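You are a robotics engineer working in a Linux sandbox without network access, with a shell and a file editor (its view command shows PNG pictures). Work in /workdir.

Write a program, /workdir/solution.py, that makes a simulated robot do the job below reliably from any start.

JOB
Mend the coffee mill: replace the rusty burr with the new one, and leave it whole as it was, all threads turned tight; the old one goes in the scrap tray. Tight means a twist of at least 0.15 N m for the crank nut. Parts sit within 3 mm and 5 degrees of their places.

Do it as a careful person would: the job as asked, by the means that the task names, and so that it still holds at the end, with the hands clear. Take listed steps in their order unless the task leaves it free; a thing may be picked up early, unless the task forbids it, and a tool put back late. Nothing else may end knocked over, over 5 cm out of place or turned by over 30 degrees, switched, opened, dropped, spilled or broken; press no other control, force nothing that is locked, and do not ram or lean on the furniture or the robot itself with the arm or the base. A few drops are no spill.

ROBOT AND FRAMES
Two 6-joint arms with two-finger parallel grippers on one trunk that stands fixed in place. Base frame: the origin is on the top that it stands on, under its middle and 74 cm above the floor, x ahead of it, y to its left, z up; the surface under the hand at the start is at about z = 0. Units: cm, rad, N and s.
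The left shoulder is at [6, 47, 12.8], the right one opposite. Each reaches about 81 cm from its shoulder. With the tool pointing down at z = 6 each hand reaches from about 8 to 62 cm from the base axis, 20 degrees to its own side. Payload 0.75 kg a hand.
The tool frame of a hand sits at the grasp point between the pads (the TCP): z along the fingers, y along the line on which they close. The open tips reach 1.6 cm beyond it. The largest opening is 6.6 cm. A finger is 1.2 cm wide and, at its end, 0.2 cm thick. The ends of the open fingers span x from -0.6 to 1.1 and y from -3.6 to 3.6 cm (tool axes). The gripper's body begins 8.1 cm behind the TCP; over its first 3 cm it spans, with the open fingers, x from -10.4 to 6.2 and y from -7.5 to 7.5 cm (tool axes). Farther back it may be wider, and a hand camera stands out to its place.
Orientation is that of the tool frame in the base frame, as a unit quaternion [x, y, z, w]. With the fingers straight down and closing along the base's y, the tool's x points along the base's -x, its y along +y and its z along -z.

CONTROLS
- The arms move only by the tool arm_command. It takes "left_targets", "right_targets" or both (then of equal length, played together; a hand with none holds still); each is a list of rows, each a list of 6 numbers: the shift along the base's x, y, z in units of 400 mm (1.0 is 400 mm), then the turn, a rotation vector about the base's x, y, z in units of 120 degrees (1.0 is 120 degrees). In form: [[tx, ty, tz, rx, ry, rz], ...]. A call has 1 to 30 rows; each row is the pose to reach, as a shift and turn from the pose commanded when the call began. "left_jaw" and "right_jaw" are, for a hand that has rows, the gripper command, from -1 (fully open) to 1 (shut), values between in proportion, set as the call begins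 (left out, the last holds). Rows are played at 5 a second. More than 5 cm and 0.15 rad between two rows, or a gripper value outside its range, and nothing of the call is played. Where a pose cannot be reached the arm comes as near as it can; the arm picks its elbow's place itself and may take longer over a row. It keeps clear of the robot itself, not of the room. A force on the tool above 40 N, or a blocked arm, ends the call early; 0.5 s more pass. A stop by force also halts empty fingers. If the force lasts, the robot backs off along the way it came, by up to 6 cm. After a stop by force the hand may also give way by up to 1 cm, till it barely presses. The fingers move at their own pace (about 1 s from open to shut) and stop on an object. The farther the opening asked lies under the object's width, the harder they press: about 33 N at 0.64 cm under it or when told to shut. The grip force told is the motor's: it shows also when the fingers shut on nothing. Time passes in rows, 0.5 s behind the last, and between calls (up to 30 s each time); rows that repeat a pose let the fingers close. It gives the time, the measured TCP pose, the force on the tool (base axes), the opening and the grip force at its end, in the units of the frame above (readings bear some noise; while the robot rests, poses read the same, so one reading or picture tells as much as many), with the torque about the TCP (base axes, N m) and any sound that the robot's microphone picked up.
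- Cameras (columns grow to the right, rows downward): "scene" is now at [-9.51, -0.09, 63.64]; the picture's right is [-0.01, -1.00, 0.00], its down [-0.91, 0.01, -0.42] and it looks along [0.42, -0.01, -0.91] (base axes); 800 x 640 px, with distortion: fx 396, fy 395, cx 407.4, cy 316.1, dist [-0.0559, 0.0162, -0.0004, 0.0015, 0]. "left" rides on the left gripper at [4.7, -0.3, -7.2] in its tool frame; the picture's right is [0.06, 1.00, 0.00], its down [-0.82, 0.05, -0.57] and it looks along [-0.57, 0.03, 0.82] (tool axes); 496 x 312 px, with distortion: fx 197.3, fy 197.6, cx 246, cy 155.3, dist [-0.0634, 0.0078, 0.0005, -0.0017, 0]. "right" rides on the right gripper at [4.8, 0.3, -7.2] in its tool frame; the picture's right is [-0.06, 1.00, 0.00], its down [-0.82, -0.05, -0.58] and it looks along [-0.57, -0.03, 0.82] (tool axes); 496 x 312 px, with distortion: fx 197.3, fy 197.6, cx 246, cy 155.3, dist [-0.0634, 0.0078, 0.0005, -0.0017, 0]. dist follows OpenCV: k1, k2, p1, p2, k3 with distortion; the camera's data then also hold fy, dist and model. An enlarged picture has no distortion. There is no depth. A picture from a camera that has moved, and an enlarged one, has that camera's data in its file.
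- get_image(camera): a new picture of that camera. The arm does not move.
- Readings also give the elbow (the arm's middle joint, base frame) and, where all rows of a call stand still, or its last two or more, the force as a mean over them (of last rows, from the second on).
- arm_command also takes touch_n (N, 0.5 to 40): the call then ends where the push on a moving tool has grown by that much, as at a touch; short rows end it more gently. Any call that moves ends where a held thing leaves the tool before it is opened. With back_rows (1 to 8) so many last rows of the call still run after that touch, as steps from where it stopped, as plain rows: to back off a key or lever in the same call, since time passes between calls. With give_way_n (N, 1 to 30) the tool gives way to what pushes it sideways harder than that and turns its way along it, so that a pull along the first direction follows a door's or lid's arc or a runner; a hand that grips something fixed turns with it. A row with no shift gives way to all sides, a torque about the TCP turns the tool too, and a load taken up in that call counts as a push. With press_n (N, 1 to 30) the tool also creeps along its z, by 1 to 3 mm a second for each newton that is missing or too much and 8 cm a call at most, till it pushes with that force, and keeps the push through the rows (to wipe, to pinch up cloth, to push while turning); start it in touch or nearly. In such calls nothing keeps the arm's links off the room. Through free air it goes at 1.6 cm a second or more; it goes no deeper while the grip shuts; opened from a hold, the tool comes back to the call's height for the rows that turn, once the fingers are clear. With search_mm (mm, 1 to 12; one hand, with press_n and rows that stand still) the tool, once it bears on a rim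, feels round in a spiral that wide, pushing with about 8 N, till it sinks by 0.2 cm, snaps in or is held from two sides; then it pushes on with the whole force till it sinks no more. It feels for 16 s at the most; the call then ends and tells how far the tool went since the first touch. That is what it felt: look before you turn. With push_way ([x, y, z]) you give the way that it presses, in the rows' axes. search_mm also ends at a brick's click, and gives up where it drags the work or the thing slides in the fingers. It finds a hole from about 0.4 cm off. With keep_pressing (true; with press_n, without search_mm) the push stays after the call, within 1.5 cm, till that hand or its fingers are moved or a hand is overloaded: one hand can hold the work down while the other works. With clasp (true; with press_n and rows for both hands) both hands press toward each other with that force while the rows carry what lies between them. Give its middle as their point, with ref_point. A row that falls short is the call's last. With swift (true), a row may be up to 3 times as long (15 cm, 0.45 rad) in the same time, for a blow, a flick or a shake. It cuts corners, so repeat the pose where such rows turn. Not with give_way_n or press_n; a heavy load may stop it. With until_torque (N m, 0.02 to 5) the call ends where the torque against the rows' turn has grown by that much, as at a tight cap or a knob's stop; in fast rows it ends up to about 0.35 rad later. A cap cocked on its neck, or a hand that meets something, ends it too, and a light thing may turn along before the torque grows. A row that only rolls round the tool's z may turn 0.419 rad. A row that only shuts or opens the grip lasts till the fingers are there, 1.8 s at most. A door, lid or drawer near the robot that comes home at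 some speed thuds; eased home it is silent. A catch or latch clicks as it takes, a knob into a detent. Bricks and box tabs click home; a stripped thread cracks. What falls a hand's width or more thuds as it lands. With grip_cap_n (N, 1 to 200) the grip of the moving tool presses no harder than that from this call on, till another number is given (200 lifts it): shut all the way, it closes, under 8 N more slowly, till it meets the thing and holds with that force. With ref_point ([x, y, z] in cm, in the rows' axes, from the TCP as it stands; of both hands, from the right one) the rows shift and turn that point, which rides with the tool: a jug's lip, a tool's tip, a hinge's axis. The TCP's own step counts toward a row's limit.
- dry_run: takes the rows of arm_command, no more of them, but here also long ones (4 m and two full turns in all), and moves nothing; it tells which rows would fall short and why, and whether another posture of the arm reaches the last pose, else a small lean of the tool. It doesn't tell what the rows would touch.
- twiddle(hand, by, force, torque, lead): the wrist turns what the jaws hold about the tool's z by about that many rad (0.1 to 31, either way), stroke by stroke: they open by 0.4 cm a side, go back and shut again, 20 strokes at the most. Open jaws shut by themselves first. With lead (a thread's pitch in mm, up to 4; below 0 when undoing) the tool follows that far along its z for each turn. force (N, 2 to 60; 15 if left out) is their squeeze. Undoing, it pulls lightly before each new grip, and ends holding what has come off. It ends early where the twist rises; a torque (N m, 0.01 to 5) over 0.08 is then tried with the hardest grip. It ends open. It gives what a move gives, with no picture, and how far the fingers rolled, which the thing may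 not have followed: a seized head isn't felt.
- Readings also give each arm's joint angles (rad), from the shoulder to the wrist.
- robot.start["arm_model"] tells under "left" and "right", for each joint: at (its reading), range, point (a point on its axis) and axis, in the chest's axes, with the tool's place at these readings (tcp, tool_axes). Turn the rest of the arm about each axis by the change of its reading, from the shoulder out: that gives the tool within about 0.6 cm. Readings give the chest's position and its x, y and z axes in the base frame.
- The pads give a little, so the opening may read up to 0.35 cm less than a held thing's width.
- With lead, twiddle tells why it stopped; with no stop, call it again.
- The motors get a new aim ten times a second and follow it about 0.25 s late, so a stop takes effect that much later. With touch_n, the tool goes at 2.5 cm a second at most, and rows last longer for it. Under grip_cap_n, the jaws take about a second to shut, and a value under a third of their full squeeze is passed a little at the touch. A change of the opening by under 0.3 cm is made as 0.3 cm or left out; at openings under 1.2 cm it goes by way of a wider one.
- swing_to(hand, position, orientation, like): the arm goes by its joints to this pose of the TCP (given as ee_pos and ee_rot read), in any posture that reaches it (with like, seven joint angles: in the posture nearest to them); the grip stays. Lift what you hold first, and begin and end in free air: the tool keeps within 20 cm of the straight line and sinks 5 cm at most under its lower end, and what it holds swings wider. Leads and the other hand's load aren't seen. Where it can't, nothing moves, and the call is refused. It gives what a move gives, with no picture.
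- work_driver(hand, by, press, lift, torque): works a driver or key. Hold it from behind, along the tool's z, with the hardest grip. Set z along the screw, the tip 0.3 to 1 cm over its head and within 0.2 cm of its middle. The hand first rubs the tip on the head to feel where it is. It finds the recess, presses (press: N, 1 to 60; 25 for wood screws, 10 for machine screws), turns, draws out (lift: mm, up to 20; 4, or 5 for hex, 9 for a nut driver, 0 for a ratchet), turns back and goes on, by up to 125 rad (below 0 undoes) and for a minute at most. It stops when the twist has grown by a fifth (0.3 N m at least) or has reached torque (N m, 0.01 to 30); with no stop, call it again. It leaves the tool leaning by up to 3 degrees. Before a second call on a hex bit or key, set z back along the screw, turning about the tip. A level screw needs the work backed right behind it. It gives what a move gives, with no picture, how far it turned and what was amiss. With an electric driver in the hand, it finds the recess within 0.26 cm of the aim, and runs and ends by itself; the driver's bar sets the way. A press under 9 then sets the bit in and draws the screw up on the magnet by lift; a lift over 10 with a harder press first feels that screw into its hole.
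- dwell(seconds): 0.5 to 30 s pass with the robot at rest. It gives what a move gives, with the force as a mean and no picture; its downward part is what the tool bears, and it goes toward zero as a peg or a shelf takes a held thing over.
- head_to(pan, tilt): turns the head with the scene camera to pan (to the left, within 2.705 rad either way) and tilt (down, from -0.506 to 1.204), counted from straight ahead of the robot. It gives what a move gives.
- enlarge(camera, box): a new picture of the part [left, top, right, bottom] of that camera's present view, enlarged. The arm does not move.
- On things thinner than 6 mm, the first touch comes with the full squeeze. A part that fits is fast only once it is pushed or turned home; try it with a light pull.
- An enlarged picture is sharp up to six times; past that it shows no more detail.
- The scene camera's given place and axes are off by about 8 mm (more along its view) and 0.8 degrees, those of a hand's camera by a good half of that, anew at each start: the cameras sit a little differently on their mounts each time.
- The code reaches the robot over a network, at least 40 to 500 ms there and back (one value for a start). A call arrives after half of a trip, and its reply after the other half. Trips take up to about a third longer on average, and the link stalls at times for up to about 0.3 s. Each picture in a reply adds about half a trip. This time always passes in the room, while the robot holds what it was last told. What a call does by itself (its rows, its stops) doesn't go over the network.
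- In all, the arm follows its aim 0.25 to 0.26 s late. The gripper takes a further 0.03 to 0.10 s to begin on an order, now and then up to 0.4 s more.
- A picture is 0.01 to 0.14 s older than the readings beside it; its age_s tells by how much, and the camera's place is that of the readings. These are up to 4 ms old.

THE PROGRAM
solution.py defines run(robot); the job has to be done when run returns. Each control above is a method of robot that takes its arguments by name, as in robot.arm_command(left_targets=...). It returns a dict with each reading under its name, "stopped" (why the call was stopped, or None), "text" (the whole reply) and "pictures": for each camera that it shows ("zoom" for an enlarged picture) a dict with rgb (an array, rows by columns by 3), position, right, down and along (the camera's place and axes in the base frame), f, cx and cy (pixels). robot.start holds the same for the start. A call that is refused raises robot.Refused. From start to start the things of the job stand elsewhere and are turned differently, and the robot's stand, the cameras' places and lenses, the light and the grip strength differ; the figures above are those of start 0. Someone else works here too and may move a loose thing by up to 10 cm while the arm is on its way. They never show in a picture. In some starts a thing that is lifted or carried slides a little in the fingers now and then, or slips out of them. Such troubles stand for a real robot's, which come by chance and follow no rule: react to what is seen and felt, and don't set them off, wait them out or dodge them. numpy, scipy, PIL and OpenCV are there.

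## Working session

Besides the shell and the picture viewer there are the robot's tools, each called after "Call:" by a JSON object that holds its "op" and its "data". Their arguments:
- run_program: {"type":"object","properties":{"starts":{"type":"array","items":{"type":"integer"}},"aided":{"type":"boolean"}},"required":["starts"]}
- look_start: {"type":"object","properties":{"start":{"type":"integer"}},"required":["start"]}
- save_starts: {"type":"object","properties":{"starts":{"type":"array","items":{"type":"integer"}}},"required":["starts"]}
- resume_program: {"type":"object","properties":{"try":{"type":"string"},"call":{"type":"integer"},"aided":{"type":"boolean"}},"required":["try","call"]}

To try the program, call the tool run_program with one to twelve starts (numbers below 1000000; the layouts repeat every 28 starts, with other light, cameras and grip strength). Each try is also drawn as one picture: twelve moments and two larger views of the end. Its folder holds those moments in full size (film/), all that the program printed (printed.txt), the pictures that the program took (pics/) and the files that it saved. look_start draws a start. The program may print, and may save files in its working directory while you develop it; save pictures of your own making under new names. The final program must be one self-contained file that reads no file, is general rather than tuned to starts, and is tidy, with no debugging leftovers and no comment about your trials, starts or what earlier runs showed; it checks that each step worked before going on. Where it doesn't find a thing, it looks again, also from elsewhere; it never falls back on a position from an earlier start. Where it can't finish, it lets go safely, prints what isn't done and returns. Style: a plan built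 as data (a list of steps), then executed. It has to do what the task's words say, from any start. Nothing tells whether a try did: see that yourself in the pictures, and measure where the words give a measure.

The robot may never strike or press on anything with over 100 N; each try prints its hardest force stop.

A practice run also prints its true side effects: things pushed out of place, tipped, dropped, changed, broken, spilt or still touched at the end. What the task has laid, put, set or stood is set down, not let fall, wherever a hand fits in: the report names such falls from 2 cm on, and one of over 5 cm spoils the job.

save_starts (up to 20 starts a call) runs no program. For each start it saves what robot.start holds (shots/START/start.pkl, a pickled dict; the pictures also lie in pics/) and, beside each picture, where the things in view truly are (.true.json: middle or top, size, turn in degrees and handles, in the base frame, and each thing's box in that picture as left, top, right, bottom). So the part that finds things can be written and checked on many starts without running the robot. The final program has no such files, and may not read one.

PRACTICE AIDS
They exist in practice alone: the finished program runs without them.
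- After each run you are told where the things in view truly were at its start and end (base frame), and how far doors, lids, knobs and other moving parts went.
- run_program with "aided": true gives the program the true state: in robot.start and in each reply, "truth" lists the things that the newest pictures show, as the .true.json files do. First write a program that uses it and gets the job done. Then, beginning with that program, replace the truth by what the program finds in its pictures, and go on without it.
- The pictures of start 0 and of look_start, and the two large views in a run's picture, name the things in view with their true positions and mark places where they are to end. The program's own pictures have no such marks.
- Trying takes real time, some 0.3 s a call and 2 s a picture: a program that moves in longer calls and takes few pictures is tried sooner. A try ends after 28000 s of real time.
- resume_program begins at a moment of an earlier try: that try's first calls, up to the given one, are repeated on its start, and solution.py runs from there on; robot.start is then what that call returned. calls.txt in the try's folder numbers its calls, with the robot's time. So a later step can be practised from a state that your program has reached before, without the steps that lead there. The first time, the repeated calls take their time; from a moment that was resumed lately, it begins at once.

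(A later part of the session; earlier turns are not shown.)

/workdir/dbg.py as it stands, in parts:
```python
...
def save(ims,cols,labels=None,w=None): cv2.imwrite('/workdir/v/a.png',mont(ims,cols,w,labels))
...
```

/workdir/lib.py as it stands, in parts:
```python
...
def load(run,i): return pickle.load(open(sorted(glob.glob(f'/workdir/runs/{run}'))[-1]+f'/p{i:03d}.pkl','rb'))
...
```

```bash
cd /workdir && sed -n 1,370p job.py
```

```text
# ---------------------------------------------------------------- the job

PLAN = [
    ("survey", "new burr"),
    ("unscrew", "nut"),
    ("park", "nut"),
    ("park", "crank"),
    ("park", "ring"),
    ("park", "sleeve"),
    ("park", "hopper"),
    ("scrap", "rusty burr"),
    ("install", "new burr"),
    ("install", "hopper"),
    ("install", "sleeve"),
    ("install", "ring"),
    ("install", "crank"),
    ("install", "nut"),
    ("tighten", "nut"),
    ("finish", "rusty burr"),
]

PITCH = 0.12
THREAD = 0.75
STROKE = np.radians(240)
TIGHT = 0.15
CRANK_GRIP = np.radians(67.5)
CRANK_DRAG = np.radians(1.5)
TURNS = np.radians([0, 45, -45, 90, -90, 135, -135, 180])

# A way to grip or to put down: lay is how the tool will be turned when the part is put down again.
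Option = namedtuple("Option", "cost tool width lay")


def backed(tool, distance):
    return tool @ rigid((0, 0, -distance))


def top_tool(part, place, yaw, tilt=0.0):
    """The tool's pose for gripping a part that stands at this place."""
    return placed(place[:3, 3] + (0, 0, part.grip - 1), yaw) @ rigid(turn=(0, tilt, 0)) @ DOWN @ rigid((-0.15, 0, -1))


def top_grips(hand, part, place):
    """The ways to grip a part that stands at this place, the plain ones first; the others lean the tool."""
    if part.crank:
        yaws = [(yaw_of(place) + way * hand.side * CRANK_GRIP, 1 + way) for way in (-1, 1)]
    else:
        step = np.pi / 3 if part.name == "hopper" else np.pi / 6
        first = yaw_of(place) if part.period else 0
        yaws = [(yaw, 0.5 * abs(yaw)) for yaw in wrap(first + np.arange(0, 6.2, step))]
    return [Option(cost + 9 * abs(tilt), top_tool(part, place, yaw, tilt), part.width, rigid(turn=(0, tilt, 0)) @ DOWN if tilt else DOWN)
            for tilt in (0, 0.4, -0.4, -0.7) for yaw, cost in yaws]


def righting_grips(part):
    """The ways to grip a fallen part with the tool leaning one way, to put it down leaning the other."""
    _, about_y, y, z, width = part.fall
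    axis = part.place[:3, 2]
    lean, heading = np.arccos(axis[2]), np.arctan2(axis[1], axis[0])
    if about_y == 180:
        ways = [(0, yaw_of(part.place) + turn, (0, 0, 0), (roll, 0, 0)) for turn in (np.pi / 2, -np.pi / 2) for roll in (0.84, -0.84)]
    else:
        swings = [(heading + turn, 0, 0.6, -0.88) for turn in (TURNS if axis[2] < -0.8 else [0])] + [(heading + np.pi, 1, -0.85, 0.6)]
        ways = [(cost + 3 * (1 - share), yaw, (0, share * first, 0), (0, np.clip(last, share * first - lean, share * first + lean), 0))
                for yaw, cost, first, last in swings for share in (1, 0.65, 0.3)]
    point = carry(part.place, (0, y, z))
    return [Option(cost + 0.1 * abs(wrap(yaw)), placed(point, yaw) @ rigid(turn=first) @ DOWN @ rigid((-0.3, 0, -0.85)),
                   width, rigid(turn=last) @ DOWN) for cost, yaw, first, last in ways]


class Bench:
    """The hands, the mill and its parts, and the ways of finding where they are."""

    def __init__(self, robot):
        self.robot, self.parts = robot, make_parts()
        self.stack = [self.parts[name] for name in ("rusty burr", "hopper", "sleeve", "ring", "crank", "nut")]
        self.hands = Hand(robot, "left"), Hand(robot, "right")
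        self.worker, self.scene_mill, self.first_scene, self.rise = self.hands[1], np.eye(4), None, 0.0

    def other(self, hand):
        return self.hands[hand is self.hands[0]]

    def nearer(self, point):
        return self.hands[int(point[1] < 2.5)]

    def on_mill(self, name):
        return self.parts[name] in self.stack

    def rest(self, *hands):
        """Takes empty hands out of the way."""
        for hand in hands:
            goal = upright((24, 33 * hand.side, 27))
            if np.linalg.norm(gap(hand.pose, goal)[:3]) > 3:
                hand.travel(goal)

    # ---- the scene

    def scene(self, box=None):
        if box is None:
            return Shot(self.robot.get_image(camera="scene")["pictures"]["scene"])
        return Shot(self.robot.enlarge(camera="scene", box=box)["pictures"]["zoom"], self.first_scene.top)

    def aligned(self, shot, hand):
        """A scene picture, shifted so that the mill stands in it where this hand has seen it."""
        shot = copy.copy(shot)
        shot.pose, shot.clear = rigid(hand.mill[:3, 3] - self.scene_mill[:3, 3]) @ shot.pose, shot.clear.copy()
        return shot

    def scene_tile(self, point, reach):
        """An enlarged scene picture of the work top round a point."""
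        whole = self.first_scene
        uv = whole.project(carry(inv(whole.pose), grid((reach, reach), (reach, reach), (0, 1)) + point))
        box = np.clip(np.r_[uv.min(axis=0), uv.max(axis=0)].round(), 0, np.tile(whole.size, 2))
        return self.aligned(self.scene(box.tolist()), self.worker)

    def seek(self, find, what):
        """Finds something in a scene picture without the hands in it, turning the head where need be."""
        self.rest(*self.hands)
        pan, tilt = self.robot.start["head pan, tilt"]
        found = find(self.scene())
        for turn in (0.35, -0.35):
            if found is None:
                self.robot.head_to(pan=pan + turn, tilt=tilt)
                found = find(self.scene())
                self.robot.head_to(pan=pan, tilt=tilt)
        if found is None:
            raise Mishap(f"the {what} is not to be seen")
        return found

    def seek_mill(self):
        """Tells the hands where the scene camera sees the mill, if that is a new place."""
        mill = self.seek(lambda shot: mill_in_scene(shot, self.on_mill("hopper")), "mill")
        dbg("scene mill", mill[:3, 3], np.degrees(yaw_of(mill)))
        if np.linalg.norm(gap(mill, self.scene_mill) * (1, 1, 1, 0, 0, 10)) > 1.5:
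            for hand in self.hands:
                hand.expect(rigid(hand.mill[:3, 3] - self.scene_mill[:3, 3]) @ mill)
            self.scene_mill, self.worker = mill, self.nearer(mill[:2, 3])

    def solids(self, hand, skip):
        """Points round each thing whose place is known, but for one part."""
        solids = [carry(hand.mill, MILL_BOX), carry(hand.mill, SPINDLE)]
        for part in self.parts.values():
            place = hand.mill @ placed((0, 0, part.seat), part.home_yaw or 0) if part in self.stack else part.place
            if part is not skip and place is not None:
                solids.append(carry(place, part.hull))
        return solids

    def masked(self, shot, solids, margin):
        for points in solids:
            wider = points[:, None] + grid((margin, margin), (margin, margin), (0, 1))
            shot.cover(carry(inv(shot.pose), wider.reshape(-1, 3)))
        return shot

    def relief(self, hand, skip, fresh=False):
        """How high things stand on each cell of the map, but for one part. What is not bare is taken for a tray."""
        solids = self.solids(hand, skip)
        first = self.masked(self.aligned(self.first_scene, hand), solids, 0.6)
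        bare = bare_cells(first, True, False)
        if fresh:
            bare = bare_cells(self.masked(self.aligned(self.scene(), hand), solids, 0.6), bare, bare)
        rims = 1.6 + widened(is_red(top_view(first, 1.0)) * top_view(first, 1.0, first.clear), 1.0)
        heights = np.float32(np.where(bare, 0, np.where(distance_transform_edt(~bare) * CELL < 2.2, rims, 0.4)))
        for points in sorted(solids, key=lambda points: points[:, 2].max()):
            cv2.fillConvexPoly(heights, cv2.convexHull(np.column_stack(cells_of(points)[::-1])), points[:, 2].max())
        return heights

    def choose(self, hand, part, options):
        """The cheapest option that keeps the hand clear of things and is in its reach, or None."""
        heights = widened(self.relief(hand, part), 0.4)
        costs = [each.cost + 4 * overlap(heights, carry(each.tool, hand_points(each.width + 1.6))) for each in options]
        for index in np.argsort(costs)[:20]:
            tool = options[index].tool
            if hand.reaches([*hand.route(backed(tool, 5.5)), backed(tool, 2.5), backed(tool, -0.7)]):
                dbg("choose", hand.name, tool[:3, 3], np.degrees([hand.yaw(tool), tilt_of(tool)]), options[index].cost, costs[index], min(costs))
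                return options[index]
        dbg("choose none", hand.name)
        return None

    # ---- the mill

    def mill_outline(self, mill):
        curves = body_outline(mill, self.on_mill("hopper"))
        if self.on_mill("hopper"):
            curves += [c.weighed(0.4) for c in rim(mill @ rigid((0, 0, PLATE_Z)))]
        if not self.on_mill("nut"):
            curves += tip_outline(mill)
        elif self.rise == 0:
            curves += nut_outline(mill @ rigid((0, 0, self.parts["nut"].seat)))[:3]
        return curves

    def glance(self, hand, margin=1.0):
        """Looks at the mill from where the hand is; gives the picture if the mill is in it."""
        shot = hand.look(carry(hand.mill, MILL_BOX + SPINDLE), margin)
        if hand.part:
            shot.cover(carry(inv(hand.mount) @ hand.hold, hand.part.hull))
        return shot if hand.sight(shot, self.mill_outline) or hand.sight(shot, self.mill_outline, shifted=True) else None

    def sight(self, hand, margin=1.0):
        shot = self.glance(hand, margin) or self.glance(hand, margin + 4)
        if shot is None:
            raise Mishap("the mill is not where it was")
        return shot

    def view_mill(self, hand, yaw, height, **options):
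        """Goes over the mill and looks at it, once more if it has been moved."""
        self.rest(self.other(hand))
        for _ in range(3):
            was = hand.mill
            hand.travel(hand.mill @ upright((0, 0, height), yaw) @ rigid((1.5, 0, 0)), **options)
            shot = self.sight(hand)
            if np.linalg.norm(gap(hand.mill, was)[:2]) < 1.5:
                break
        return shot

    def inspect(self, hand, part, shot, play=0.25):
        """The part's pose in the mill's frame, from this picture of the mill or else from other sides."""
        low = part.seat + self.rise * (part.name == "nut") - play
        high = TIP_Z if part.tumbled else low + 2 * play
        lean = 0.05 if part.crank else 0.01
        for yaw in (None, -hand.side * 0.8, hand.side * 0.5):
            if yaw is not None:
                shot = self.view_mill(hand, yaw, 23)
            guess = inv(shot.pose) @ hand.mill @ placed((0, 0, (low + high) / 2), part.home_yaw or 0)
            fit = find_part(shot, part, guess, (0.1, 0.1, (high - low) / 2), [0.05, 0.05, 0.3, lean, lean, 0.1], np.pi)
            if fit and fit.share > (0.5 if part.tumbled else 0.4):
                part.tumbled = False
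                return inv(hand.mill) @ shot.pose @ fit.pose
        part.tumbled = True
        self.search(part)
        self.stack.remove(part)
        raise Mishap(f"the {part.name} is not on the spindle")

    # ---- loose parts

    def spot(self, shot, hand, part, point, reach, decoys=()):
        """The best fit of a loose part within reach of a point, with its place; or None."""
        fits = find_loose(self.masked(shot, [*self.solids(hand, part), *decoys], 0.1), part, point, reach)
        if not fits or fits[0].score < 0.55:
            return None
        fits[0].place = shot.pose @ fits[0].pose
        return fits[0]

    def see(self, hand, part, reach):
        """Looks with the hand round the part's place, and corrects that; tells whether the part was seen."""
        middle = part.middle()
        fit = self.spot(hand.look(carry(part.place, part.hull), reach), hand, part, middle, reach + 2.3 * part.crank + part.tumbled)
        if fit:
            part.place, part.fall = fit.place, fit.fall
        return fit is not None

    def new_things(self, part, decoys):
        """Up to three points of the top where something lies that was not there at first."""
        first = self.aligned(self.first_scene, self.worker)
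        now = self.masked(self.aligned(self.scene(), self.worker), [*self.solids(self.worker, part), *decoys], 0.8)
        gain = detail(now) - 1.3 * detail(first) - 0.004
        cells = np.insert(MAP.reshape(-1, 2), 2, 0, axis=1)
        dbg("new", [(*cells[i, :2].round(), round(float(gain.ravel()[i]), 4)) for i in peaks(cells, gain.ravel(), 6, 5)])
        return cells[peaks(cells, gain.ravel(), 6, 3)]

    def search(self, part, decoys=()):
        """Looks for a part where something new lies, then all over the top, then with the hands round the mill."""
        def from_above(point, reach):
            return self.spot(self.scene_tile(point, reach + 2), self.worker, part, point, reach, decoys)

        def from_hand(hand):
            point = hand.mill[:3, 3] + (7, 8 * hand.side, 0)
            hand.travel(upright(point + (-3, 6 * hand.side, 21), -hand.side * 0.6))
            fit = self.spot(hand.look(np.array([point]), 15), hand, part, point, 14, decoys)
            self.rest(hand)
            return fit

        self.rest(*self.hands)
        for looks in ((from_above(point, 5) for point in self.new_things(part, decoys)),
                      (from_above((24, y, 0), 18) for y in (-34, 0, 34)),
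                      (from_hand(hand) for hand in self.hands)):
            fit = max(filter(None, looks), key=lambda fit: fit.score, default=None)
            if fit:
                part.place, part.fall = fit.place, fit.fall
                return
        raise Mishap(f"the {part.name} is not to be seen")

    def locate(self, hand, part):
        """Brings the open hand over a loose part and finds how it lies; tells whether it is in reach."""
        decoys = []
        for _ in range(6):
            if part.place is None:
                self.search(part, decoys)
            middle = part.middle()
            place = placed(middle) if part.fall else placed(part.place[:3, 3] * (1, 1, 0), yaw_of(part.place))
            over = self.choose(hand, part, top_grips(hand, part, raised(place, 2 * part.tumbled)))
            if over is None:
                return False
            self.rest(self.other(hand))
            hand.travel(backed(over.tool, 5.5), opening=6.6 if part.tumbled else part.width + 1.6)
            if self.see(hand, part, 3):
                if np.linalg.norm(part.middle() - middle) < 1.5:
                    return True
                continue
            hand.go(raised(hand.pose, np.clip(hand.ceiling(hand.pose) - hand.pose[2, 3] - 1, 0, 8)))
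            if not self.see(hand, part, 13):
                decoys += [carry(part.place, part.hull)] * part.tumbled
                part.place, part.tumbled = None, True
        raise Mishap(f"the {part.name} is not to be found")


class Handler(Bench):
    """Takes parts, puts them down and threads them on the spindle."""

    def check_hold(self, hand):
        """Finds how the part sits in the fingers; tells whether that could be seen."""
        part = hand.part
        if not hand.holds():
            raise Mishap(f"the {part.name} is not in the fingers")
        if hand.lay is not DOWN:
            return False
        shot = hand.look(carry(hand.pose @ hand.hold, part.hull), 0.6)
        for reach, lean in (((0.5, 0.5, 0.36), 0.025), ((0.9, 0.3, 0.84), 0.1)):
            fit = find_part(shot, part, inv(hand.mount) @ hand.hold, reach, [0.3, 0.3, 0.2, lean, lean, 0.1], 8 * lean)
            if fit and fit.share > 0.4:
                hand.hold = hand.mount @ fit.pose
                return True
        return False

    def grip(self, hand, part, option):
        """Comes at a part along the fingers and takes hold."""
        hand.go(backed(option.tool, 2), opening=min(option.width + 1.6, 6.6))
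        hand.settle(backed(option.tool, 2), 0.12)
        hand.lower(option.tool, 0.7)
        dbg("at", hand, option.tool)
        before, part.tumbled = hand.pose, True
        if np.linalg.norm(gap(option.tool, before)[:3]) > 0.6:
            raise Mishap(f"the fingers do not get round the {part.name}")
        hand.jaws(0, grip_cap_n=200)
        dbg("shut", hand)
        if abs(hand.opening - option.width) > (0.7 if part.fall else 0.3):
            raise Mishap(f"the fingers missed the {part.name}")
        place = part.place if part.period or part.fall else placed(part.place[:3, 3], hand.yaw(before))
        hand.part, hand.hold, hand.width, hand.lay = part, inv(before) @ place, hand.opening, option.lay
        hand.hold[1, 3] *= bool(part.fall)
        part.place, part.fall, part.tumbled = None, None, False

    def let_go(self, hand):
        hand.jaws(min(hand.width + 1.6, 6.6))
        hand.part = None

    def grip_on_spindle(self, hand, part, seat):
        """Takes hold of a part that was seen at this pose in the mill's frame; gives the tool's pose."""
        z = max(seat[2, 3] - 0.35, part.seat + self.rise * (part.name == "nut"))
        part.place, part.fall = hand.mill @ placed((0, 0, z), yaw_of(seat)), None
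        yaw = yaw_of(part.place) - hand.side * CRANK_GRIP if part.crank else wrap(yaw_of(part.place), part.period) if part.period else 0
        tool = top_tool(part, part.place, yaw)
        self.grip(hand, part, Option(0, tool, part.width, DOWN))
        self.stack.remove(part)
        return tool

    def take_off(self, hand, part):
        """Lifts the uppermost part off the spindle."""
        shot = self.view_mill(hand, -hand.side * CRANK_GRIP * part.crank, 22.5, opening=part.width + 1.6)
        seat = self.inspect(hand, part, shot)
        if part.home_yaw is None:
            part.home_yaw = yaw_of(seat)
        tool = self.grip_on_spindle(hand, part, seat)
        hand.go(raised(tool, TIP_Z + 1.8 + part.grip - tool[2, 3]), pace=0.9)
        self.check_hold(hand)
        if part.name == "nut" and not self.glance(hand):
            hand.go(tool, pace=0.3)
            self.let_go(hand)
            self.stack.append(part)
```

```bash
cd /workdir && sed -n 370,720p job.py; cat ed.py lg.sh
```

```text
            self.stack.append(part)
            self.rise -= 0.2
            raise Mishap("the nut is still on its thread")

    def aim_anew(self, hand, part, option):
        """The same grip of a fallen part, shifted by what the leaning hand sees."""
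        hand.travel(backed(option.tool, 5.5), opening=6.6)
        place, fall = part.place, part.fall
        if self.see(hand, part, 1.5) and part.fall == fall and place[:3, 2] @ part.place[:3, 2] > 0.9:
            shift = carry(part.place, (0, *fall[2:4])) - carry(place, (0, *fall[2:4]))
            dbg("anew", shift)
            if np.linalg.norm(shift) < 1.2:
                part.place = rigid(shift) @ place
                return option._replace(tool=rigid(shift) @ option.tool)
        part.place, part.fall = place, fall
        return option

    def pick(self, hand, part):
        """Picks a part up, first standing it up in the open if need be; tells whether it was in reach."""
        if part in self.stack:
            if hand is not self.worker and hand.ceiling(hand.mill) < 24.5:
                return False
            self.take_off(hand, part)
            return True
        for _ in range(6):
            if not self.locate(hand, part):
                return False
            option = self.choose(hand, part, righting_grips(part) if part.fall else top_grips(hand, part, part.place))
            if option is None:
                return False
            if part.fall:
                option = self.aim_anew(hand, part, option)
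            elif np.linalg.norm(gap(backed(option.tool, 5.5), hand.pose)[3:]) > 0.3:
                hand.travel(backed(option.tool, 5.5))
                self.see(hand, part, 1.5)
                option = min(top_grips(hand, part, part.place), key=lambda each: np.linalg.norm(gap(each.tool, option.tool)[3:]))
            self.grip(hand, part, option)
            hand.go(raised(hand.pose, 3), pace=1.0)
            if self.check_hold(hand):
                return True
            self.put_aside(hand)
        raise Mishap(f"the {part.name} does not come to sit well in the fingers")

    def take(self, hand, part):
        """Gets a part into this hand, passed on by the other one if it is out of reach."""
        other = self.other(hand)
        if self.pick(hand, part):
            return
        if self.pick(other, part):
            self.put_aside(other, shared=True)
            part.place = rigid(hand.mill[:3, 3] - other.mill[:3, 3]) @ part.place
            self.rest(other)
            if self.pick(hand, part):
                return
        raise Mishap(f"the {part.name} is out of reach")

    def resting_tool(self, hand):
        """The tool's pose, at no yaw, that rests the held part on a level top at the origin."""
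        attitude = hand.lay @ hand.hold
        if attitude[2, 2] > 0.97:
            attitude = placed((0, 0, 0), yaw_of(attitude))
        tool = attitude @ inv(hand.hold)
        hull = carry(attitude, hand.part.hull)
        lowest = min(hull[:, 2].min(), carry(tool, hand_points(hand.width + 1.6))[:, 2].min())
        return rigid(-np.r_[hull.mean(axis=0)[:2], lowest]) @ tool

    def put_aside(self, hand, shared=False):
        """Puts the held part down where it has room, near the mill; shared: within reach of both hands."""
        heights = self.relief(hand, hand.part, fresh=True)
        margins = [(widened(heights, margin), weight) for margin, weight in ((0.8, 12), (1.6, 3), (2.8, 0.6))]
        cells = np.insert(MAP[::2, ::2].reshape(-1, 2), 2, 0, axis=1)
        away = np.linalg.norm(cells - hand.mill[:3, 3], axis=1)
        cost = away + 3 * np.maximum(14.5 - away, 0) + 12 * (np.abs(cells[:, 1]) < 10) * (not shared)
        fit = (np.linalg.norm(cells, axis=1) > 14) & (cells[:, 0] > 5)
        for arm in self.hands if shared else [hand]:
            reach = np.linalg.norm(cells[:, :2] - arm.shoulder[:2], axis=1)
            cost += 3 * np.maximum(reach - 52, 0) + 2 * np.maximum(24 - reach, 0)
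            fit &= reach < 55.5
        cells, cost, options = cells[fit], cost[fit], []
        for turn in TURNS:
            tool = placed((0, 0, 0), turn) @ self.resting_tool(hand)
            hull = carry(tool @ hand.hold, hand.part.hull[::2])
            points = np.vstack([hull * (1, 1, 0), (0, 0, 0), carry(tool, hand_points(hand.width + 1.6))])
            total = cost + sum(weight * overlap(wide, cells[:, None] + points) for wide, weight in margins)
            total += (4 if hand.lay is DOWN else 0.5) * abs(turn)
            options += [Option(total[i], rigid(cells[i]) @ tool, hand.width, None) for i in peaks(cells, 1 / total, 5, 2)]
        self.set_down(hand, options)

    def set_down(self, hand, options):
        """Lowers the held part to the best of these places, lets go and looks whether it stands there."""
        part, option = hand.part, self.choose(hand, hand.part, options)
        if option is None:
            raise Mishap(f"there is no room for the {part.name}")
        place = option.tool @ hand.hold
        hand.travel(raised(option.tool, 2.5))
        sure = self.check_hold(hand)
        goal = place @ inv(hand.hold)
        hand.go(raised(goal, 0.8), pace=1.0, rest=False)
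        hand.go(raised(goal, -0.3), pace=0.3)
        dbg("down", hand, goal)
        self.let_go(hand)
        part.place, part.tumbled, hand.trim = place, not sure, hand.trim * sure
        hand.go(raised(goal, 5.5), pace=1.5)
        if sure and not self.see(hand, part, 2):
            part.tumbled = True

    def thread_on(self, hand):
        """Lowers the held part over the spindle, down to its seat."""
        part, yaw = hand.part, yaw_of(DOWN @ hand.hold)
        if part.period and part.home_yaw is not None:
            yaw += wrap(part.home_yaw + CRANK_DRAG * part.crank - yaw, part.period)
        lean = CRANK_LEAN if part.crank else np.eye(4)
        seat = part.seat + THREAD * (part.name == "nut")

        def over(z):
            return hand.mill @ placed((0, 0, z), yaw) @ inv(hand.hold @ lean)

        hand.travel(over(TIP_Z + 2.2) @ rigid((0, 8 * hand.side, 0) if part.name == "hopper" else (-2.2, 0, 0)))
        if not self.check_hold(hand) or hand.hold[2, 2] > -0.97:
            raise Mishap(f"the {part.name} sits badly in the fingers")
        self.sight(hand)
        hand.go(over(TIP_Z + 2.2), over(TIP_Z + 0.7))
        for _ in range(3):
            goal = over(TIP_Z + 0.7)
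            hand.settle(goal, 0.05)
            self.check_hold(hand)
            if np.linalg.norm(gap(over(TIP_Z + 0.7), goal)[:2]) < 0.06:
                break
        dbg("over", hand, over(TIP_Z + 0.7))
        for depth in (0.8, 1.2):
            hand.go(over(TIP_Z - depth), pace=0.25)
            self.check_hold(hand)
            foot = inv(hand.mill) @ hand.pose @ hand.hold @ lean
            dbg("in", hand, over(TIP_Z - depth))
            dbg("foot", foot[:3, 3], np.degrees(foot[:2, 2]))
            if foot[2, 3] < max(TIP_Z - 0.55, seat + 0.2):
                break
        else:
            raise Mishap(f"the {part.name} does not go over the spindle")
        if part.name != "nut":
            hand.go(over(seat - 0.25), pace=0.5)
            dbg("seat", hand, over(seat))
        self.let_go(hand)
        self.stack.append(part)

    def check_seat(self, hand, part):
        """Sees that the part sits at its height on the spindle, and turns it to how it stood before."""
        for _ in range(4):
            if np.linalg.norm(gap(hand.pose, hand.mill)[:2]) < 2.5:
                hand.go(raised(hand.pose, 21.5 - hand.pose[2, 3]), pace=2.0)
                shot = self.sight(hand)
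            else:
                shot = self.view_mill(hand, -hand.side * CRANK_GRIP * part.crank, 22.5)
            seat, wrong = self.inspect(hand, part, shot, 0.6), 0.0
            if part.period and part.home_yaw is not None:
                wrong = wrap(yaw_of(seat) - part.home_yaw - CRANK_DRAG * part.crank, part.period)
            dbg("sits", seat[2, 3] - part.seat, np.degrees(wrong))
            if seat[2, 3] < part.seat + 0.35 and abs(wrong) < 0.035:
                return
            tool = self.grip_on_spindle(hand, part, seat)
            tool[2, 3] = part.seat + part.grip
            hand.go(tool @ rigid(turn=(0, 0, wrong)), pace=0.4)
            self.let_go(hand)
            self.stack.append(part)
        raise Mishap(f"the {part.name} does not sit well")

    def recover(self):
        """After a mishap: gets the hands into free air, puts down what they hold, and looks for the mill anew."""
        for hand in self.hands:
            hand.trim = np.zeros(6)
            hand.sync()
            part, at_spindle = hand.part, np.linalg.norm(gap(hand.pose, hand.mill)[:2]) < 2.5
            if part and not hand.holds():
                hand.part, part.tumbled = None, True
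                if at_spindle:
                    self.stack.append(part)
                    self.rise -= 0.1 * (part.name == "nut")
            if not hand.part:
                hand.jaws(min(max(hand.opening + 1, 3.4), 6.6))
            if at_spindle:
                hand.go(raised(hand.pose, max(0, TIP_Z + 1.8 + (part.grip if part else 2) - hand.pose[2, 3])), pace=0.9)
        for hand in self.hands:
            if hand.part:
                self.put_aside(hand)
        self.seek_mill()


class Job(Handler):
    """The steps of the plan. Each can be begun again after a mishap."""

    def survey(self, burr):
        """Each hand looks at the mill from several sides; then the new burr is found."""
        self.seek_mill()
        self.first_scene = self.scene()
        helper, crank = self.other(self.worker), self.parts["crank"]
        for yaw in (1.5, 0.5):
            helper.travel(helper.mill @ upright((0, 7 * helper.side, 23), -helper.side * yaw))
            self.sight(helper, 5)
        for yaw, height in ((0, 25), (0, 22), (1.5, 23)):
            shot = self.view_mill(self.worker, -self.worker.side * yaw, height)
        crank.home_yaw = yaw_of(self.inspect(self.worker, crank, shot))
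        self.search(burr)
        if not self.locate(self.nearer(burr.middle()), burr):
            raise Mishap("the new burr is out of reach")

    def nut_height(self, hand, nut, shot):
        """How far over its seat the nut is seen to be."""
        height = self.inspect(hand, nut, shot)[2, 3] - nut.seat
        dbg("nut", height, self.rise)
        return height

    def stroke(self, hand, nut, way, **options):
        """Takes hold of the nut and turns it that way (1 undoes); tells whether it ran free to the end."""
        yaw = -hand.side * np.radians(40) - way * STROKE / 2
        if np.linalg.norm(hand.pose[:3, 3] - carry(hand.mill, (0, 0, nut.seat + nut.grip))) > 2:
            shot = self.view_mill(hand, yaw, 22, opening=4.2)
        else:
            hand.roll(yaw - hand.yaw(hand.pose), pace=0.4)
            shot = self.sight(hand)
        self.rise += 0.3 * (self.nut_height(hand, nut, shot) - self.rise)
        goal = upright(carry(hand.mill, (0, 0, nut.seat + self.rise + nut.grip)), yaw)
        if np.linalg.norm(gap(goal, hand.pose)[:3]) > 1:
            hand.go(raised(goal, 2), goal, pace=1.0)
        hand.settle(goal, 0.1)
        self.clasp(hand, nut, 20)
        free = hand.roll(way * STROKE, rise=0.08 if way > 0 else -0.25, **options)
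        dbg("turned", hand)
        hand.jaws(4.2)
        self.rise += way * PITCH * STROKE / (2 * np.pi) * free
        return free

    def clasp(self, hand, nut, force):
        hand.jaws(0, grip_cap_n=force)
        dbg("shut", hand)
        if abs(hand.opening - nut.width) > 0.3:
            raise Mishap("the fingers missed the nut")

    def pull_tight(self, hand, nut):
        """Creeps on with the hardest grip; gives the twist reached beyond the wrist's friction."""
        def creep():
            hand.roll(-0.04)
            return hand.last[hand.name + "_torque"][2]

        hand.roll(-hand.side * np.radians(10) - hand.yaw(hand.pose), pace=0.4)
        hand.settle(upright(carry(hand.mill, (0, 0, nut.seat + nut.grip)), hand.yaw(hand.pose)), 0.1)
        friction = np.mean([creep() for _ in range(6)][2:])
        self.clasp(hand, nut, 200)
        readings, best = [friction], 0.0
        for _ in range(24):
            readings.append(creep())
            twist = np.mean(readings[-2:]) - friction
            best = max(best, twist)
            if best > 1.7 * TIGHT or (best > 1.3 * TIGHT and twist < best - 0.08):
                break
        dbg("twist", friction, best, np.array(readings), hand.opening)
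        hand.jaws(4.2)
        return best

    def unscrew(self, nut):
        for _ in range(18):
            if nut not in self.stack or self.rise >= THREAD + 0.07:
                self.rise = THREAD
                return
            self.stroke(self.worker, nut, 1)
        raise Mishap("the nut does not come up")

    def park(self, part):
        if part.name == "nut" and self.rise < THREAD:
            self.unscrew(part)
        self.take(self.worker, part)
        self.put_aside(self.worker)

    def scrap(self, part):
        """Stands the part in the scrap tray, until it is seen there."""
        for _ in range(4):
            middle = self.seek(tray_in_scene, "scrap tray")
            hand = self.nearer(middle)
            if part not in self.stack and self.locate(hand, part):
                if np.linalg.norm((part.middle() - middle - hand.mill[:3, 3] + self.scene_mill[:3, 3])[:2]) < 3:
                    return
            self.take(hand, part)
            middle = middle + hand.mill[:3, 3] - self.scene_mill[:3, 3]
            self.set_down(hand, [Option(abs(turn), placed(middle, turn) @ self.resting_tool(hand), hand.width, None) for turn in TURNS])
        raise Mishap(f"the {part.name} is not in the scrap tray")

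    def install(self, part):
        if part not in self.stack:
            self.take(self.worker, part)
            self.thread_on(self.worker)
        if part.name == "nut":
            self.rise = THREAD
            self.nut_height(self.worker, part, self.view_mill(self.worker, 0, 22))
        else:
            self.check_seat(self.worker, part)

    def tighten(self, nut):
        hand = self.worker
        if nut not in self.stack:
            self.install(nut)
        for _ in range(20):
            free = self.stroke(hand, nut, -1, pace=0.2, until_torque=0.17)
            if (not free or self.rise < -0.15) and self.pull_tight(hand, nut) > 1.3 * TIGHT:
                break
        else:
            raise Mishap("the nut does not come tight")
        hand.go(raised(hand.pose, 3))
        if self.nut_height(hand, nut, self.sight(hand)) > 0.3:
            raise Mishap("the nut binds before it is down")

    def finish(self, burr):
        """Sees that the old burr is still in the tray, and takes the hands away."""
        self.scrap(burr)
        self.rest(*self.hands)

    def attempt(self, *actions):
        """Tells whether the actions went through without a mishap."""
        try:
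            for action in actions:
                action()
            return True
        except (Mishap, self.robot.Refused) as mishap:
            print("mishap:", mishap)
            dbg("MISHAP", mishap)
            return False

    def do(self, step, name):
        def action():
            getattr(self, step)(self.parts[name])

        return self.attempt(action) or any(self.attempt(self.recover, action) for _ in range(6))

    def give_up(self):
        """Puts down what is held, by touch if it finds no better way, and takes the hands away."""
        self.attempt(self.recover)
        for hand in self.hands:
            if hand.part:
                self.attempt(lambda: hand.go(raised(hand.pose, 1.7 - hand.pose[2, 3]), pace=0.5, touch_n=12))
                self.attempt(lambda: self.let_go(hand))
            self.attempt(lambda: self.rest(hand))


def run(robot):
    job = Job(robot)
    for index, (step, name) in enumerate(PLAN):
        if not job.do(step, name):
            job.give_up()
            print("not done:", "; ".join(f"{step} ({name})" for step, name in PLAN[index:]))
            return
    print("done")
def sub(f,*pairs):
    s=open(f).read()
    for a,b in pairs:
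        assert a in s,(f,a)
        s=s.replace(a,b)
    open(f,'w').write(s)
def cut(f,a,b,new):
    s=open(f).read();i=s.index(a);j=s.index(b,i+1) if b else len(s);open(f,'w').write(s[:i]+new+s[j:])
#!/bin/bash
# lg.sh run before after [pattern]
grep -B${2:-3} -A${3:-4} "${4:-MISHAP}" runs/$1/log.txt | sed -E 's/ +/ /g;s/\[ /[/g;s/; the commanded.*//;s/ Tz=/ T/;s/ li=/ l/;s/ su=/ /;s/ sh=/ /;s/TRUE/T/' | cut -c1-${W:-150}
```

```bash
cd /workdir && ls runs | tail -8; cat lib.py dbg.py; grep -n "new\b\|MISHAP\|loose hopper" runs/029_start18/log.txt | head -40 | cut -c1-220
```

```text
027_start5
027_start6
027_start7
028_start7
029_start11
029_start18
029_start4
029_start9
import glob,pickle,os,sys
exec(open('/workdir/core.py').read());exec(open('/workdir/models.py').read());exec(open('/workdir/arm.py').read())
from dbg import draw,save,tru,bundle
from mont import mont
np.set_printoptions(precision=2,suppress=True,linewidth=170)
def pics(*runs):
    out={}
    for r in runs:
        for f in sorted(glob.glob(f'/workdir/runs/{r}*/p[0-9]*.pkl')): out[int(f[-7:-4])]=pickle.load(open(f,'rb'))
    return out
def camera(p): return p['skew']@Shot(p).pose@inv(p['given'])@p['mount']
def crop(p,uv,r=40,k=5): return cv2.resize(cv2.getRectSubPix(p['rgb'][...,::-1].copy(),(2*r,2*r),(float(round(uv[0])+.5),float(round(uv[1])+.5))),None,fx=k,fy=k,interpolation=cv2.INTER_CUBIC)
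def fk(M,q):
    T=np.eye(4)
    for i,a in zip(JOINTS,q):
        pt=np.array(M['point'][i]);T=T@rigid(pt,unit(np.array(M['axis'][i]))*(a-M['at'][i]))@rigid(-pt)
    E=np.eye(4);E[:3,:3]=Rotation.from_matrix(np.array(M['tool_axes']).T).as_matrix();E[:3,3]=M['tcp']
    return rigid([0,0,12.79])@T@E
def ik(M,T,side=-1):
    yaw=np.arctan2(-T[1,0],-T[0,0]);yaw=wrap(yaw+side*1.3)-side*1.3
    q=np.array([1.2,.3,1.3,0,1.6,1.2+side*yaw])
    for i in range(20): q=q+np.linalg.solve(jacobian(M,q),gap(T,fk(M,q)))*(.5 if i<5 else 1)
    return q
def load(run,i): return pickle.load(open(sorted(glob.glob(f'/workdir/runs/{run}'))[-1]+f'/p{i:03d}.pkl','rb'))
def shot_of(p,c):
    s=Shot(p,p.get('top'));s.pose=c['pose'];s.clear=np.unpackbits(c['clear'])[:s.clear.size].reshape(s.clear.shape);return s
PARTS=make_parts()
def part_crop(p,c,pose=None,size=330,over=True,m=1.5):
    s=shot_of(p,c);part=PARTS[c['part']];T=pose if pose is not None else c['fit'] if c['fit'] is not None else c['guess']
    mid=carry(T,(0,2*(part.name=='crank'),part.height/2));r=max(np.abs(part.hull[:,0]).max(),3*part.crank,1.4)*m*s.f/mid[2]
    f=Fit(lambda x:[(s,k) for k in part.outline(T)],[1],reaches=(2,)) if over else None
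    return cv2.resize(draw(s,f,pairs=[],k=max(1,int(round(size/2/r))),crop=(*s.project(mid),r)),(size,size),interpolation=cv2.INTER_AREA)
def mill_outline_of(c):
    def o(mill):
        h='hopper' in c['stack'];cs=body_outline(mill,h)
        if h: cs+=[k.weighed(.4) for k in rim(mill@rigid((0,0,PLATE_Z)))]
        if 'nut' not in c['stack']: cs+=tip_outline(mill)
        elif c['rise']==0: cs+=nut_outline(mill@rigid((0,0,15.87)))[:3]
        return cs
    return o
NAMES={'nut':'crank nut','crank':'mill crank','ring':'setting ring','sleeve':'spacer sleeve','hopper':'bean hopper','rusty burr':'rusty burr','new burr':'new burr'}
def each(pat):
    for r in sorted(glob.glob('/workdir/runs/'+pat)):
        for f in sorted(glob.glob(r+'/p[0-9]*.pkl')):
            yield r.split('/')[-1],int(f[-7:-4]),pickle.load(open(f,'rb'))
def tru(p,name):
    for t in p['truth'] or []:
        if t['name']==NAMES.get(name,name) and 'centre' in t: return t
import cv2,numpy as np,pickle
from mont import mont
from scipy.spatial.transform import Rotation
np.set_printoptions(precision=2,suppress=True,linewidth=170)
def draw(shot,fit=None,pairs=None,k=2,gain=170,crop=None):
    im=np.clip(shot.rgb*shot.top*(gain/shot.top[1]),0,255).astype(np.uint8)[...,::-1]
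    im=cv2.resize(im,None,fx=k,fy=k,interpolation=cv2.INTER_CUBIC)
    i=0
    allp=[]
    for s,c in (fit.pairs if fit else pairs or []):
        n=len(c.points)
        if s is shot:
            uv=c.pixels(s)[0]
            for j in range(n):
                if not c.seen[j] or not np.all(np.abs(uv[j])<5000): continue
                col=(255,0,255) if fit is None else ((0,255,0) if fit.hits[i+j]>0.4 else (0,0,255))
                cv2.circle(im,tuple(np.int32(((uv[j]+.5)*k-.5)*8)),8,col,-1,cv2.LINE_AA,3)
                allp.append(uv[j])
        i+=n
    if crop:
        c=np.mean(allp,axis=0) if not hasattr(crop,'__len__') else np.array(crop[:2]); r=crop if not hasattr(crop,'__len__') else crop[2]
        im=cv2.getRectSubPix(im,(int(2*r*k),int(2*r*k)),(float(round(c[0]*k)),float(round(c[1]*k))))
    return im
def tool(read,h):
    T=np.eye(4);T[:3,:3]=Rotation.from_quat(read[h+'_ee_rot']).as_matrix();T[:3,3]=read[h+'_ee_pos'];return T
def save(ims,cols,labels=None,w=None): cv2.imwrite('/workdir/v/a.png',mont(ims,cols,w,labels))
def bundle(items,mdl,G,free,SP,X,its=4,reach0=(8,5,3,2),gs=0.3,verbose=True):
    """items: list; mdl(item,x,G)->pairs ; G dict of geometry"""
    from core import Fit
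    G=dict(G);n=len(SP);m=len(free);SP=np.array(SP,float)
    for it in range(its):
        F=[Fit(lambda x:mdl(S,x,G),SP,x0,reaches=reach0 if it<2 else (3,2)) for S,x0 in zip(items,X)]
        X=[f.x for f in F];H=np.eye(m)/gs**2;b=np.zeros(m);g=np.array([G[k] for k in free])
        for S,f in zip(items,F):
            nrm=np.concatenate([c.pixels(s)[1] for s,c in f.pairs]);tr=np.concatenate([np.full(len(c.points),c.weight) for s,c in f.pairs])
            def r(z): return np.sum((np.concatenate([c.pixels(s)[0] for s,c in mdl(S,z[:n],{**G,**dict(zip(free,z[n:]))})])-f.target)*nrm,1)
            z=np.r_[f.x,g];r0=r(z);J=np.column_stack([(r(z+1e-4*e)-r0)/1e-4 for e in np.eye(n+m)])
            w=tr*f.worth/(1+(r0/(2 if it<2 else .8))**2)**2/.5
            A=J.T@(w[:,None]*J);c=-J.T@(w*r0);A[:n,:n]+=np.diag(SP**-2.);c[:n]-=f.x/SP**2
            K=A[n:,:n]@np.linalg.inv(A[:n,:n]);H+=A[n:,n:]-K@A[:n,n:];b+=c[n:]-K@c[:n]
        if it<its-1:G.update(zip(free,g+np.linalg.solve(H,b)))
    if verbose: print({k:(round(float(G[k]),3),round(float(e),3)) for k,e in zip(free,np.sqrt(np.diag(np.linalg.inv(H))))},'share',np.mean([f.share for f in F]).round(2),'rms',np.mean([np.sqrt(np.average(f.miss**2,weights=f.hits+1e-9)) for f in F]).round(2))
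    return G,F
def tru(p,name):
    for t in p['truth'] or []:
        if t['name']==name and 'centre' in t: return t
1:STEP 0 survey new burr call=2 t=2 pics=0
11: new [(np.float64(44.0), np.float64(-52.0), 0.0452)]
12:  p10 s loose new burr r5 sh=0.13 sc=0.14  up [ 47.41 -48.64  -0.01] y4 TRUE [31.0, -26.4, 1.9] y32 t0 z0.4
13:  p11 s loose new burr r18 sh=0.77 sc=0.83  up [ 30.31 -26.91   0.18] y2 TRUE [31.0, -26.4, 1.9] y32 t0 z0.4
14:  p12 s loose new burr NONE TRUE [31.0, -26.4, 1.9] y32 t0 z0.4
15:  p13 s loose new burr r18 sh=0.44 sc=0.43  up [19.03 34.32 -0.  ] y-14 TRUE [31.0, -26.4, 1.9] y32 t0 z0.4
17:  p14 r loose new burr r3 sh=0.75 sc=0.73  up [ 31.68 -26.38   0.2 ] y2 TRUE [31.0, -26.4, 1.9] y32 t0 z0.4
124:  p51 l loose hopper r2 sh=0.69 sc=1.06  up [ 9.9  10.3   0.06] y-0 TRUE [10.5, 10.3, 2.8] y90 t0 z0.0
140:STEP 8 install new burr call=223 t=465 pics=60
163:  p61 r loose new burr r3 sh=0.81 sc=0.83  up [ 31.64 -26.36   0.21] y2 TRUE [31.0, -26.4, 1.9] y32 t0 z0.4
167:  p62 held new burr sh=0.66 su=73 [0.24 0.06 3.81] [  -1.2   -0.2 -178.2] TRUE [30.9, -26.2, 4.8] y31 t0 z3.3
169:  p64 held new burr sh=0.62 su=68 [0.27 0.06 3.75] [  -1.    -0.4 -174.2] TRUE [13.2, -3.9, 4.0] y70 t1 z2.5
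171:  p65 r loose new burr r2 sh=0.69 sc=0.80  up [13.99 -3.81 -0.08] y13 TRUE [13.3, -4.0, 1.5] y73 t0 z0.0
173:  p66 l loose new burr r3 sh=0.73 sc=0.83  up [12.82 -3.94 -0.34] y8 TRUE [13.3, -4.0, 1.5] y73 t0 z0.0
175:  p67 l loose new burr r2 sh=0.62 sc=0.73  up [12.71 -3.93  0.03] y11 TRUE [13.3, -4.0, 1.5] y73 t0 z0.0
178:  p68 held new burr sh=0.61 su=69 [0.08 0.04 3.97] [ -1.1  -0.9 146.9] TRUE [13.2, -4.0, 4.5] y73 t0 z3.0
179:  p69 held new burr sh=0.62 su=70 [0.09 0.04 3.94] [ -1.   -0.8 147. ] TRUE [26.7, 5.0, 21.0] y93 t1 z19.5
181:  p71 held new burr sh=0.67 su=76 [0.05 0.02 4.05] [ -1.2  -0.5 147.1] TRUE [24.5, 5.0, 19.5] y93 t1 z18.0
183:  p72 held new burr sh=0.66 su=74 [0.06 0.02 4.05] [ -1.2  -0.6 147.1] TRUE [24.5, 5.1, 17.9] y93 t1 z16.3
188:  p73 see new burr sh=0.57 su=73 [23.94  5.08  7.28] [-0.2 -0.1  2.3] TRUE [24.5, 5.1, 8.8] y93 t0 z7.3
192:  p74 l loose hopper NONE TRUE [1.6, 12.8, 2.8] y88 t0 z0.0
193:  p75 l loose hopper r13 sh=0.13 sc=0.15  up [ 4.3  11.52  0.09] y-47 TRUE [1.6, 12.8, 2.8] y88 t0 z0.0
194: new [(np.float64(44.0), np.float64(-53.0), 0.0595), (np.float64(2.0), np.float64(18.0), 0.0571), (np.float64(45.0), np.float64(56.0), 0.0506), (np.float64(6.0), np.float64(14.0), 0.0444), (np.float64(-2.0), np.float
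195:  p77 s loose hopper r5 sh=0.35 sc=0.47 next=0.21 (68, 0) [ 48.36 -60.34   2.31] y-147 TRUE [1.6, 12.8, 2.8] y88 t0 z0.0
196:  p78 s loose hopper r5 sh=0.44 sc=0.49 next=0.46 (180, 0) [ 1.41 13.59  5.85] y0 TRUE [1.6, 12.8, 2.8] y88 t0 z0.0
197:  p79 s loose hopper r5 sh=0.28 sc=0.39 next=0.14 (68, 0) [50.88 50.54  2.3 ] y-165 TRUE [1.6, 12.8, 2.8] y88 t0 z0.0
198:  p80 s loose hopper r18 sh=0.32 sc=0.37 next=0.28 (68, 0) [ 32.15 -24.45   2.2 ] y-75 TRUE [1.6, 12.8, 2.8] y88 t0 z0.0
199:  p81 s loose hopper r18 sh=0.14 sc=0.15 next=0.13 (68, 0) [ 2.91 13.4   2.35] y102 TRUE [1.6, 12.8, 2.8] y88 t0 z0.0
200:  p82 s loose hopper r18 sh=0.38 sc=0.37 next=0.28 (68, 0) [27.57 33.31  2.28] y-59 TRUE [1.6, 12.8, 2.8] y88 t0 z0.0
201:  p83 l loose hopper r14 sh=0.16 sc=0.15  (68, 0) [27.78 17.28  2.18] y-104 TRUE [1.6, 12.8, 2.8] y88 t0 z0.0
202:  p84 r loose hopper r14 sh=0.15 sc=0.17 next=0.17 (180, 0) [46.62  0.51  5.76] y0 TRUE [1.6, 12.8, 2.8] y88 t0 z0.0
203: MISHAP the hopper is not to be seen
205: new [(np.float64(44.0), np.float64(-53.0), 0.0738), (np.float64(2.0), np.float64(18.0), 0.0575), (np.float64(6.0), np.float64(14.0), 0.0441), (np.float64(-2.0), np.float64(13.0), 0.038), (np.float64(45.0), np.float6
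206:  p87 s loose hopper r5 sh=0.30 sc=0.27 next=0.22 (68, 0) [ 42.79 -59.1    2.29] y-137 TRUE [1.6, 12.8, 2.8] y88 t0 z0.0
207:  p88 s loose hopper r5 sh=0.45 sc=0.50 next=0.47 (180, 0) [ 1.42 13.57  5.91] y0 TRUE [1.6, 12.8, 2.8] y88 t0 z0.0
208:  p89 s loose hopper r5 sh=0.44 sc=0.50 next=0.47 (180, 0) [ 1.42 13.59  5.87] y0 TRUE [1.6, 12.8, 2.8] y88 t0 z0.0
209:  p90 s loose hopper r18 sh=0.31 sc=0.35 next=0.26 (68, 0) [ 32.17 -24.47   2.32] y-76 TRUE [1.6, 12.8, 2.8] y88 t0 z0.0
210:  p91 s loose hopper r18 sh=0.15 sc=0.17 next=0.17 (180, 0) [ 6.42 12.81  5.65] y-0 TRUE [1.6, 12.8, 2.8] y88 t0 z0.0
211:  p92 s loose hopper r18 sh=0.38 sc=0.37 next=0.29 (68, 0) [27.61 33.28  2.32] y-59 TRUE [1.6, 12.8, 2.8] y88 t0 z0.0
212:  p93 l loose hopper r14 sh=0.19 sc=0.18 next=0.10 (68, 0) [27.69 17.37  2.27] y-103 TRUE [1.6, 12.8, 2.8] y88 t0 z0.0
```

```bash
cd /workdir && cat > t30.py <<'E'
from lib import *
ims=[]
for i in (76,78):
    p=load('029_start18',i);ims.append(cv2.resize(p['rgb'][...,::-1],(800,640)))
save(ims,2)
E
python t30.py
```

```text
(no output)
```

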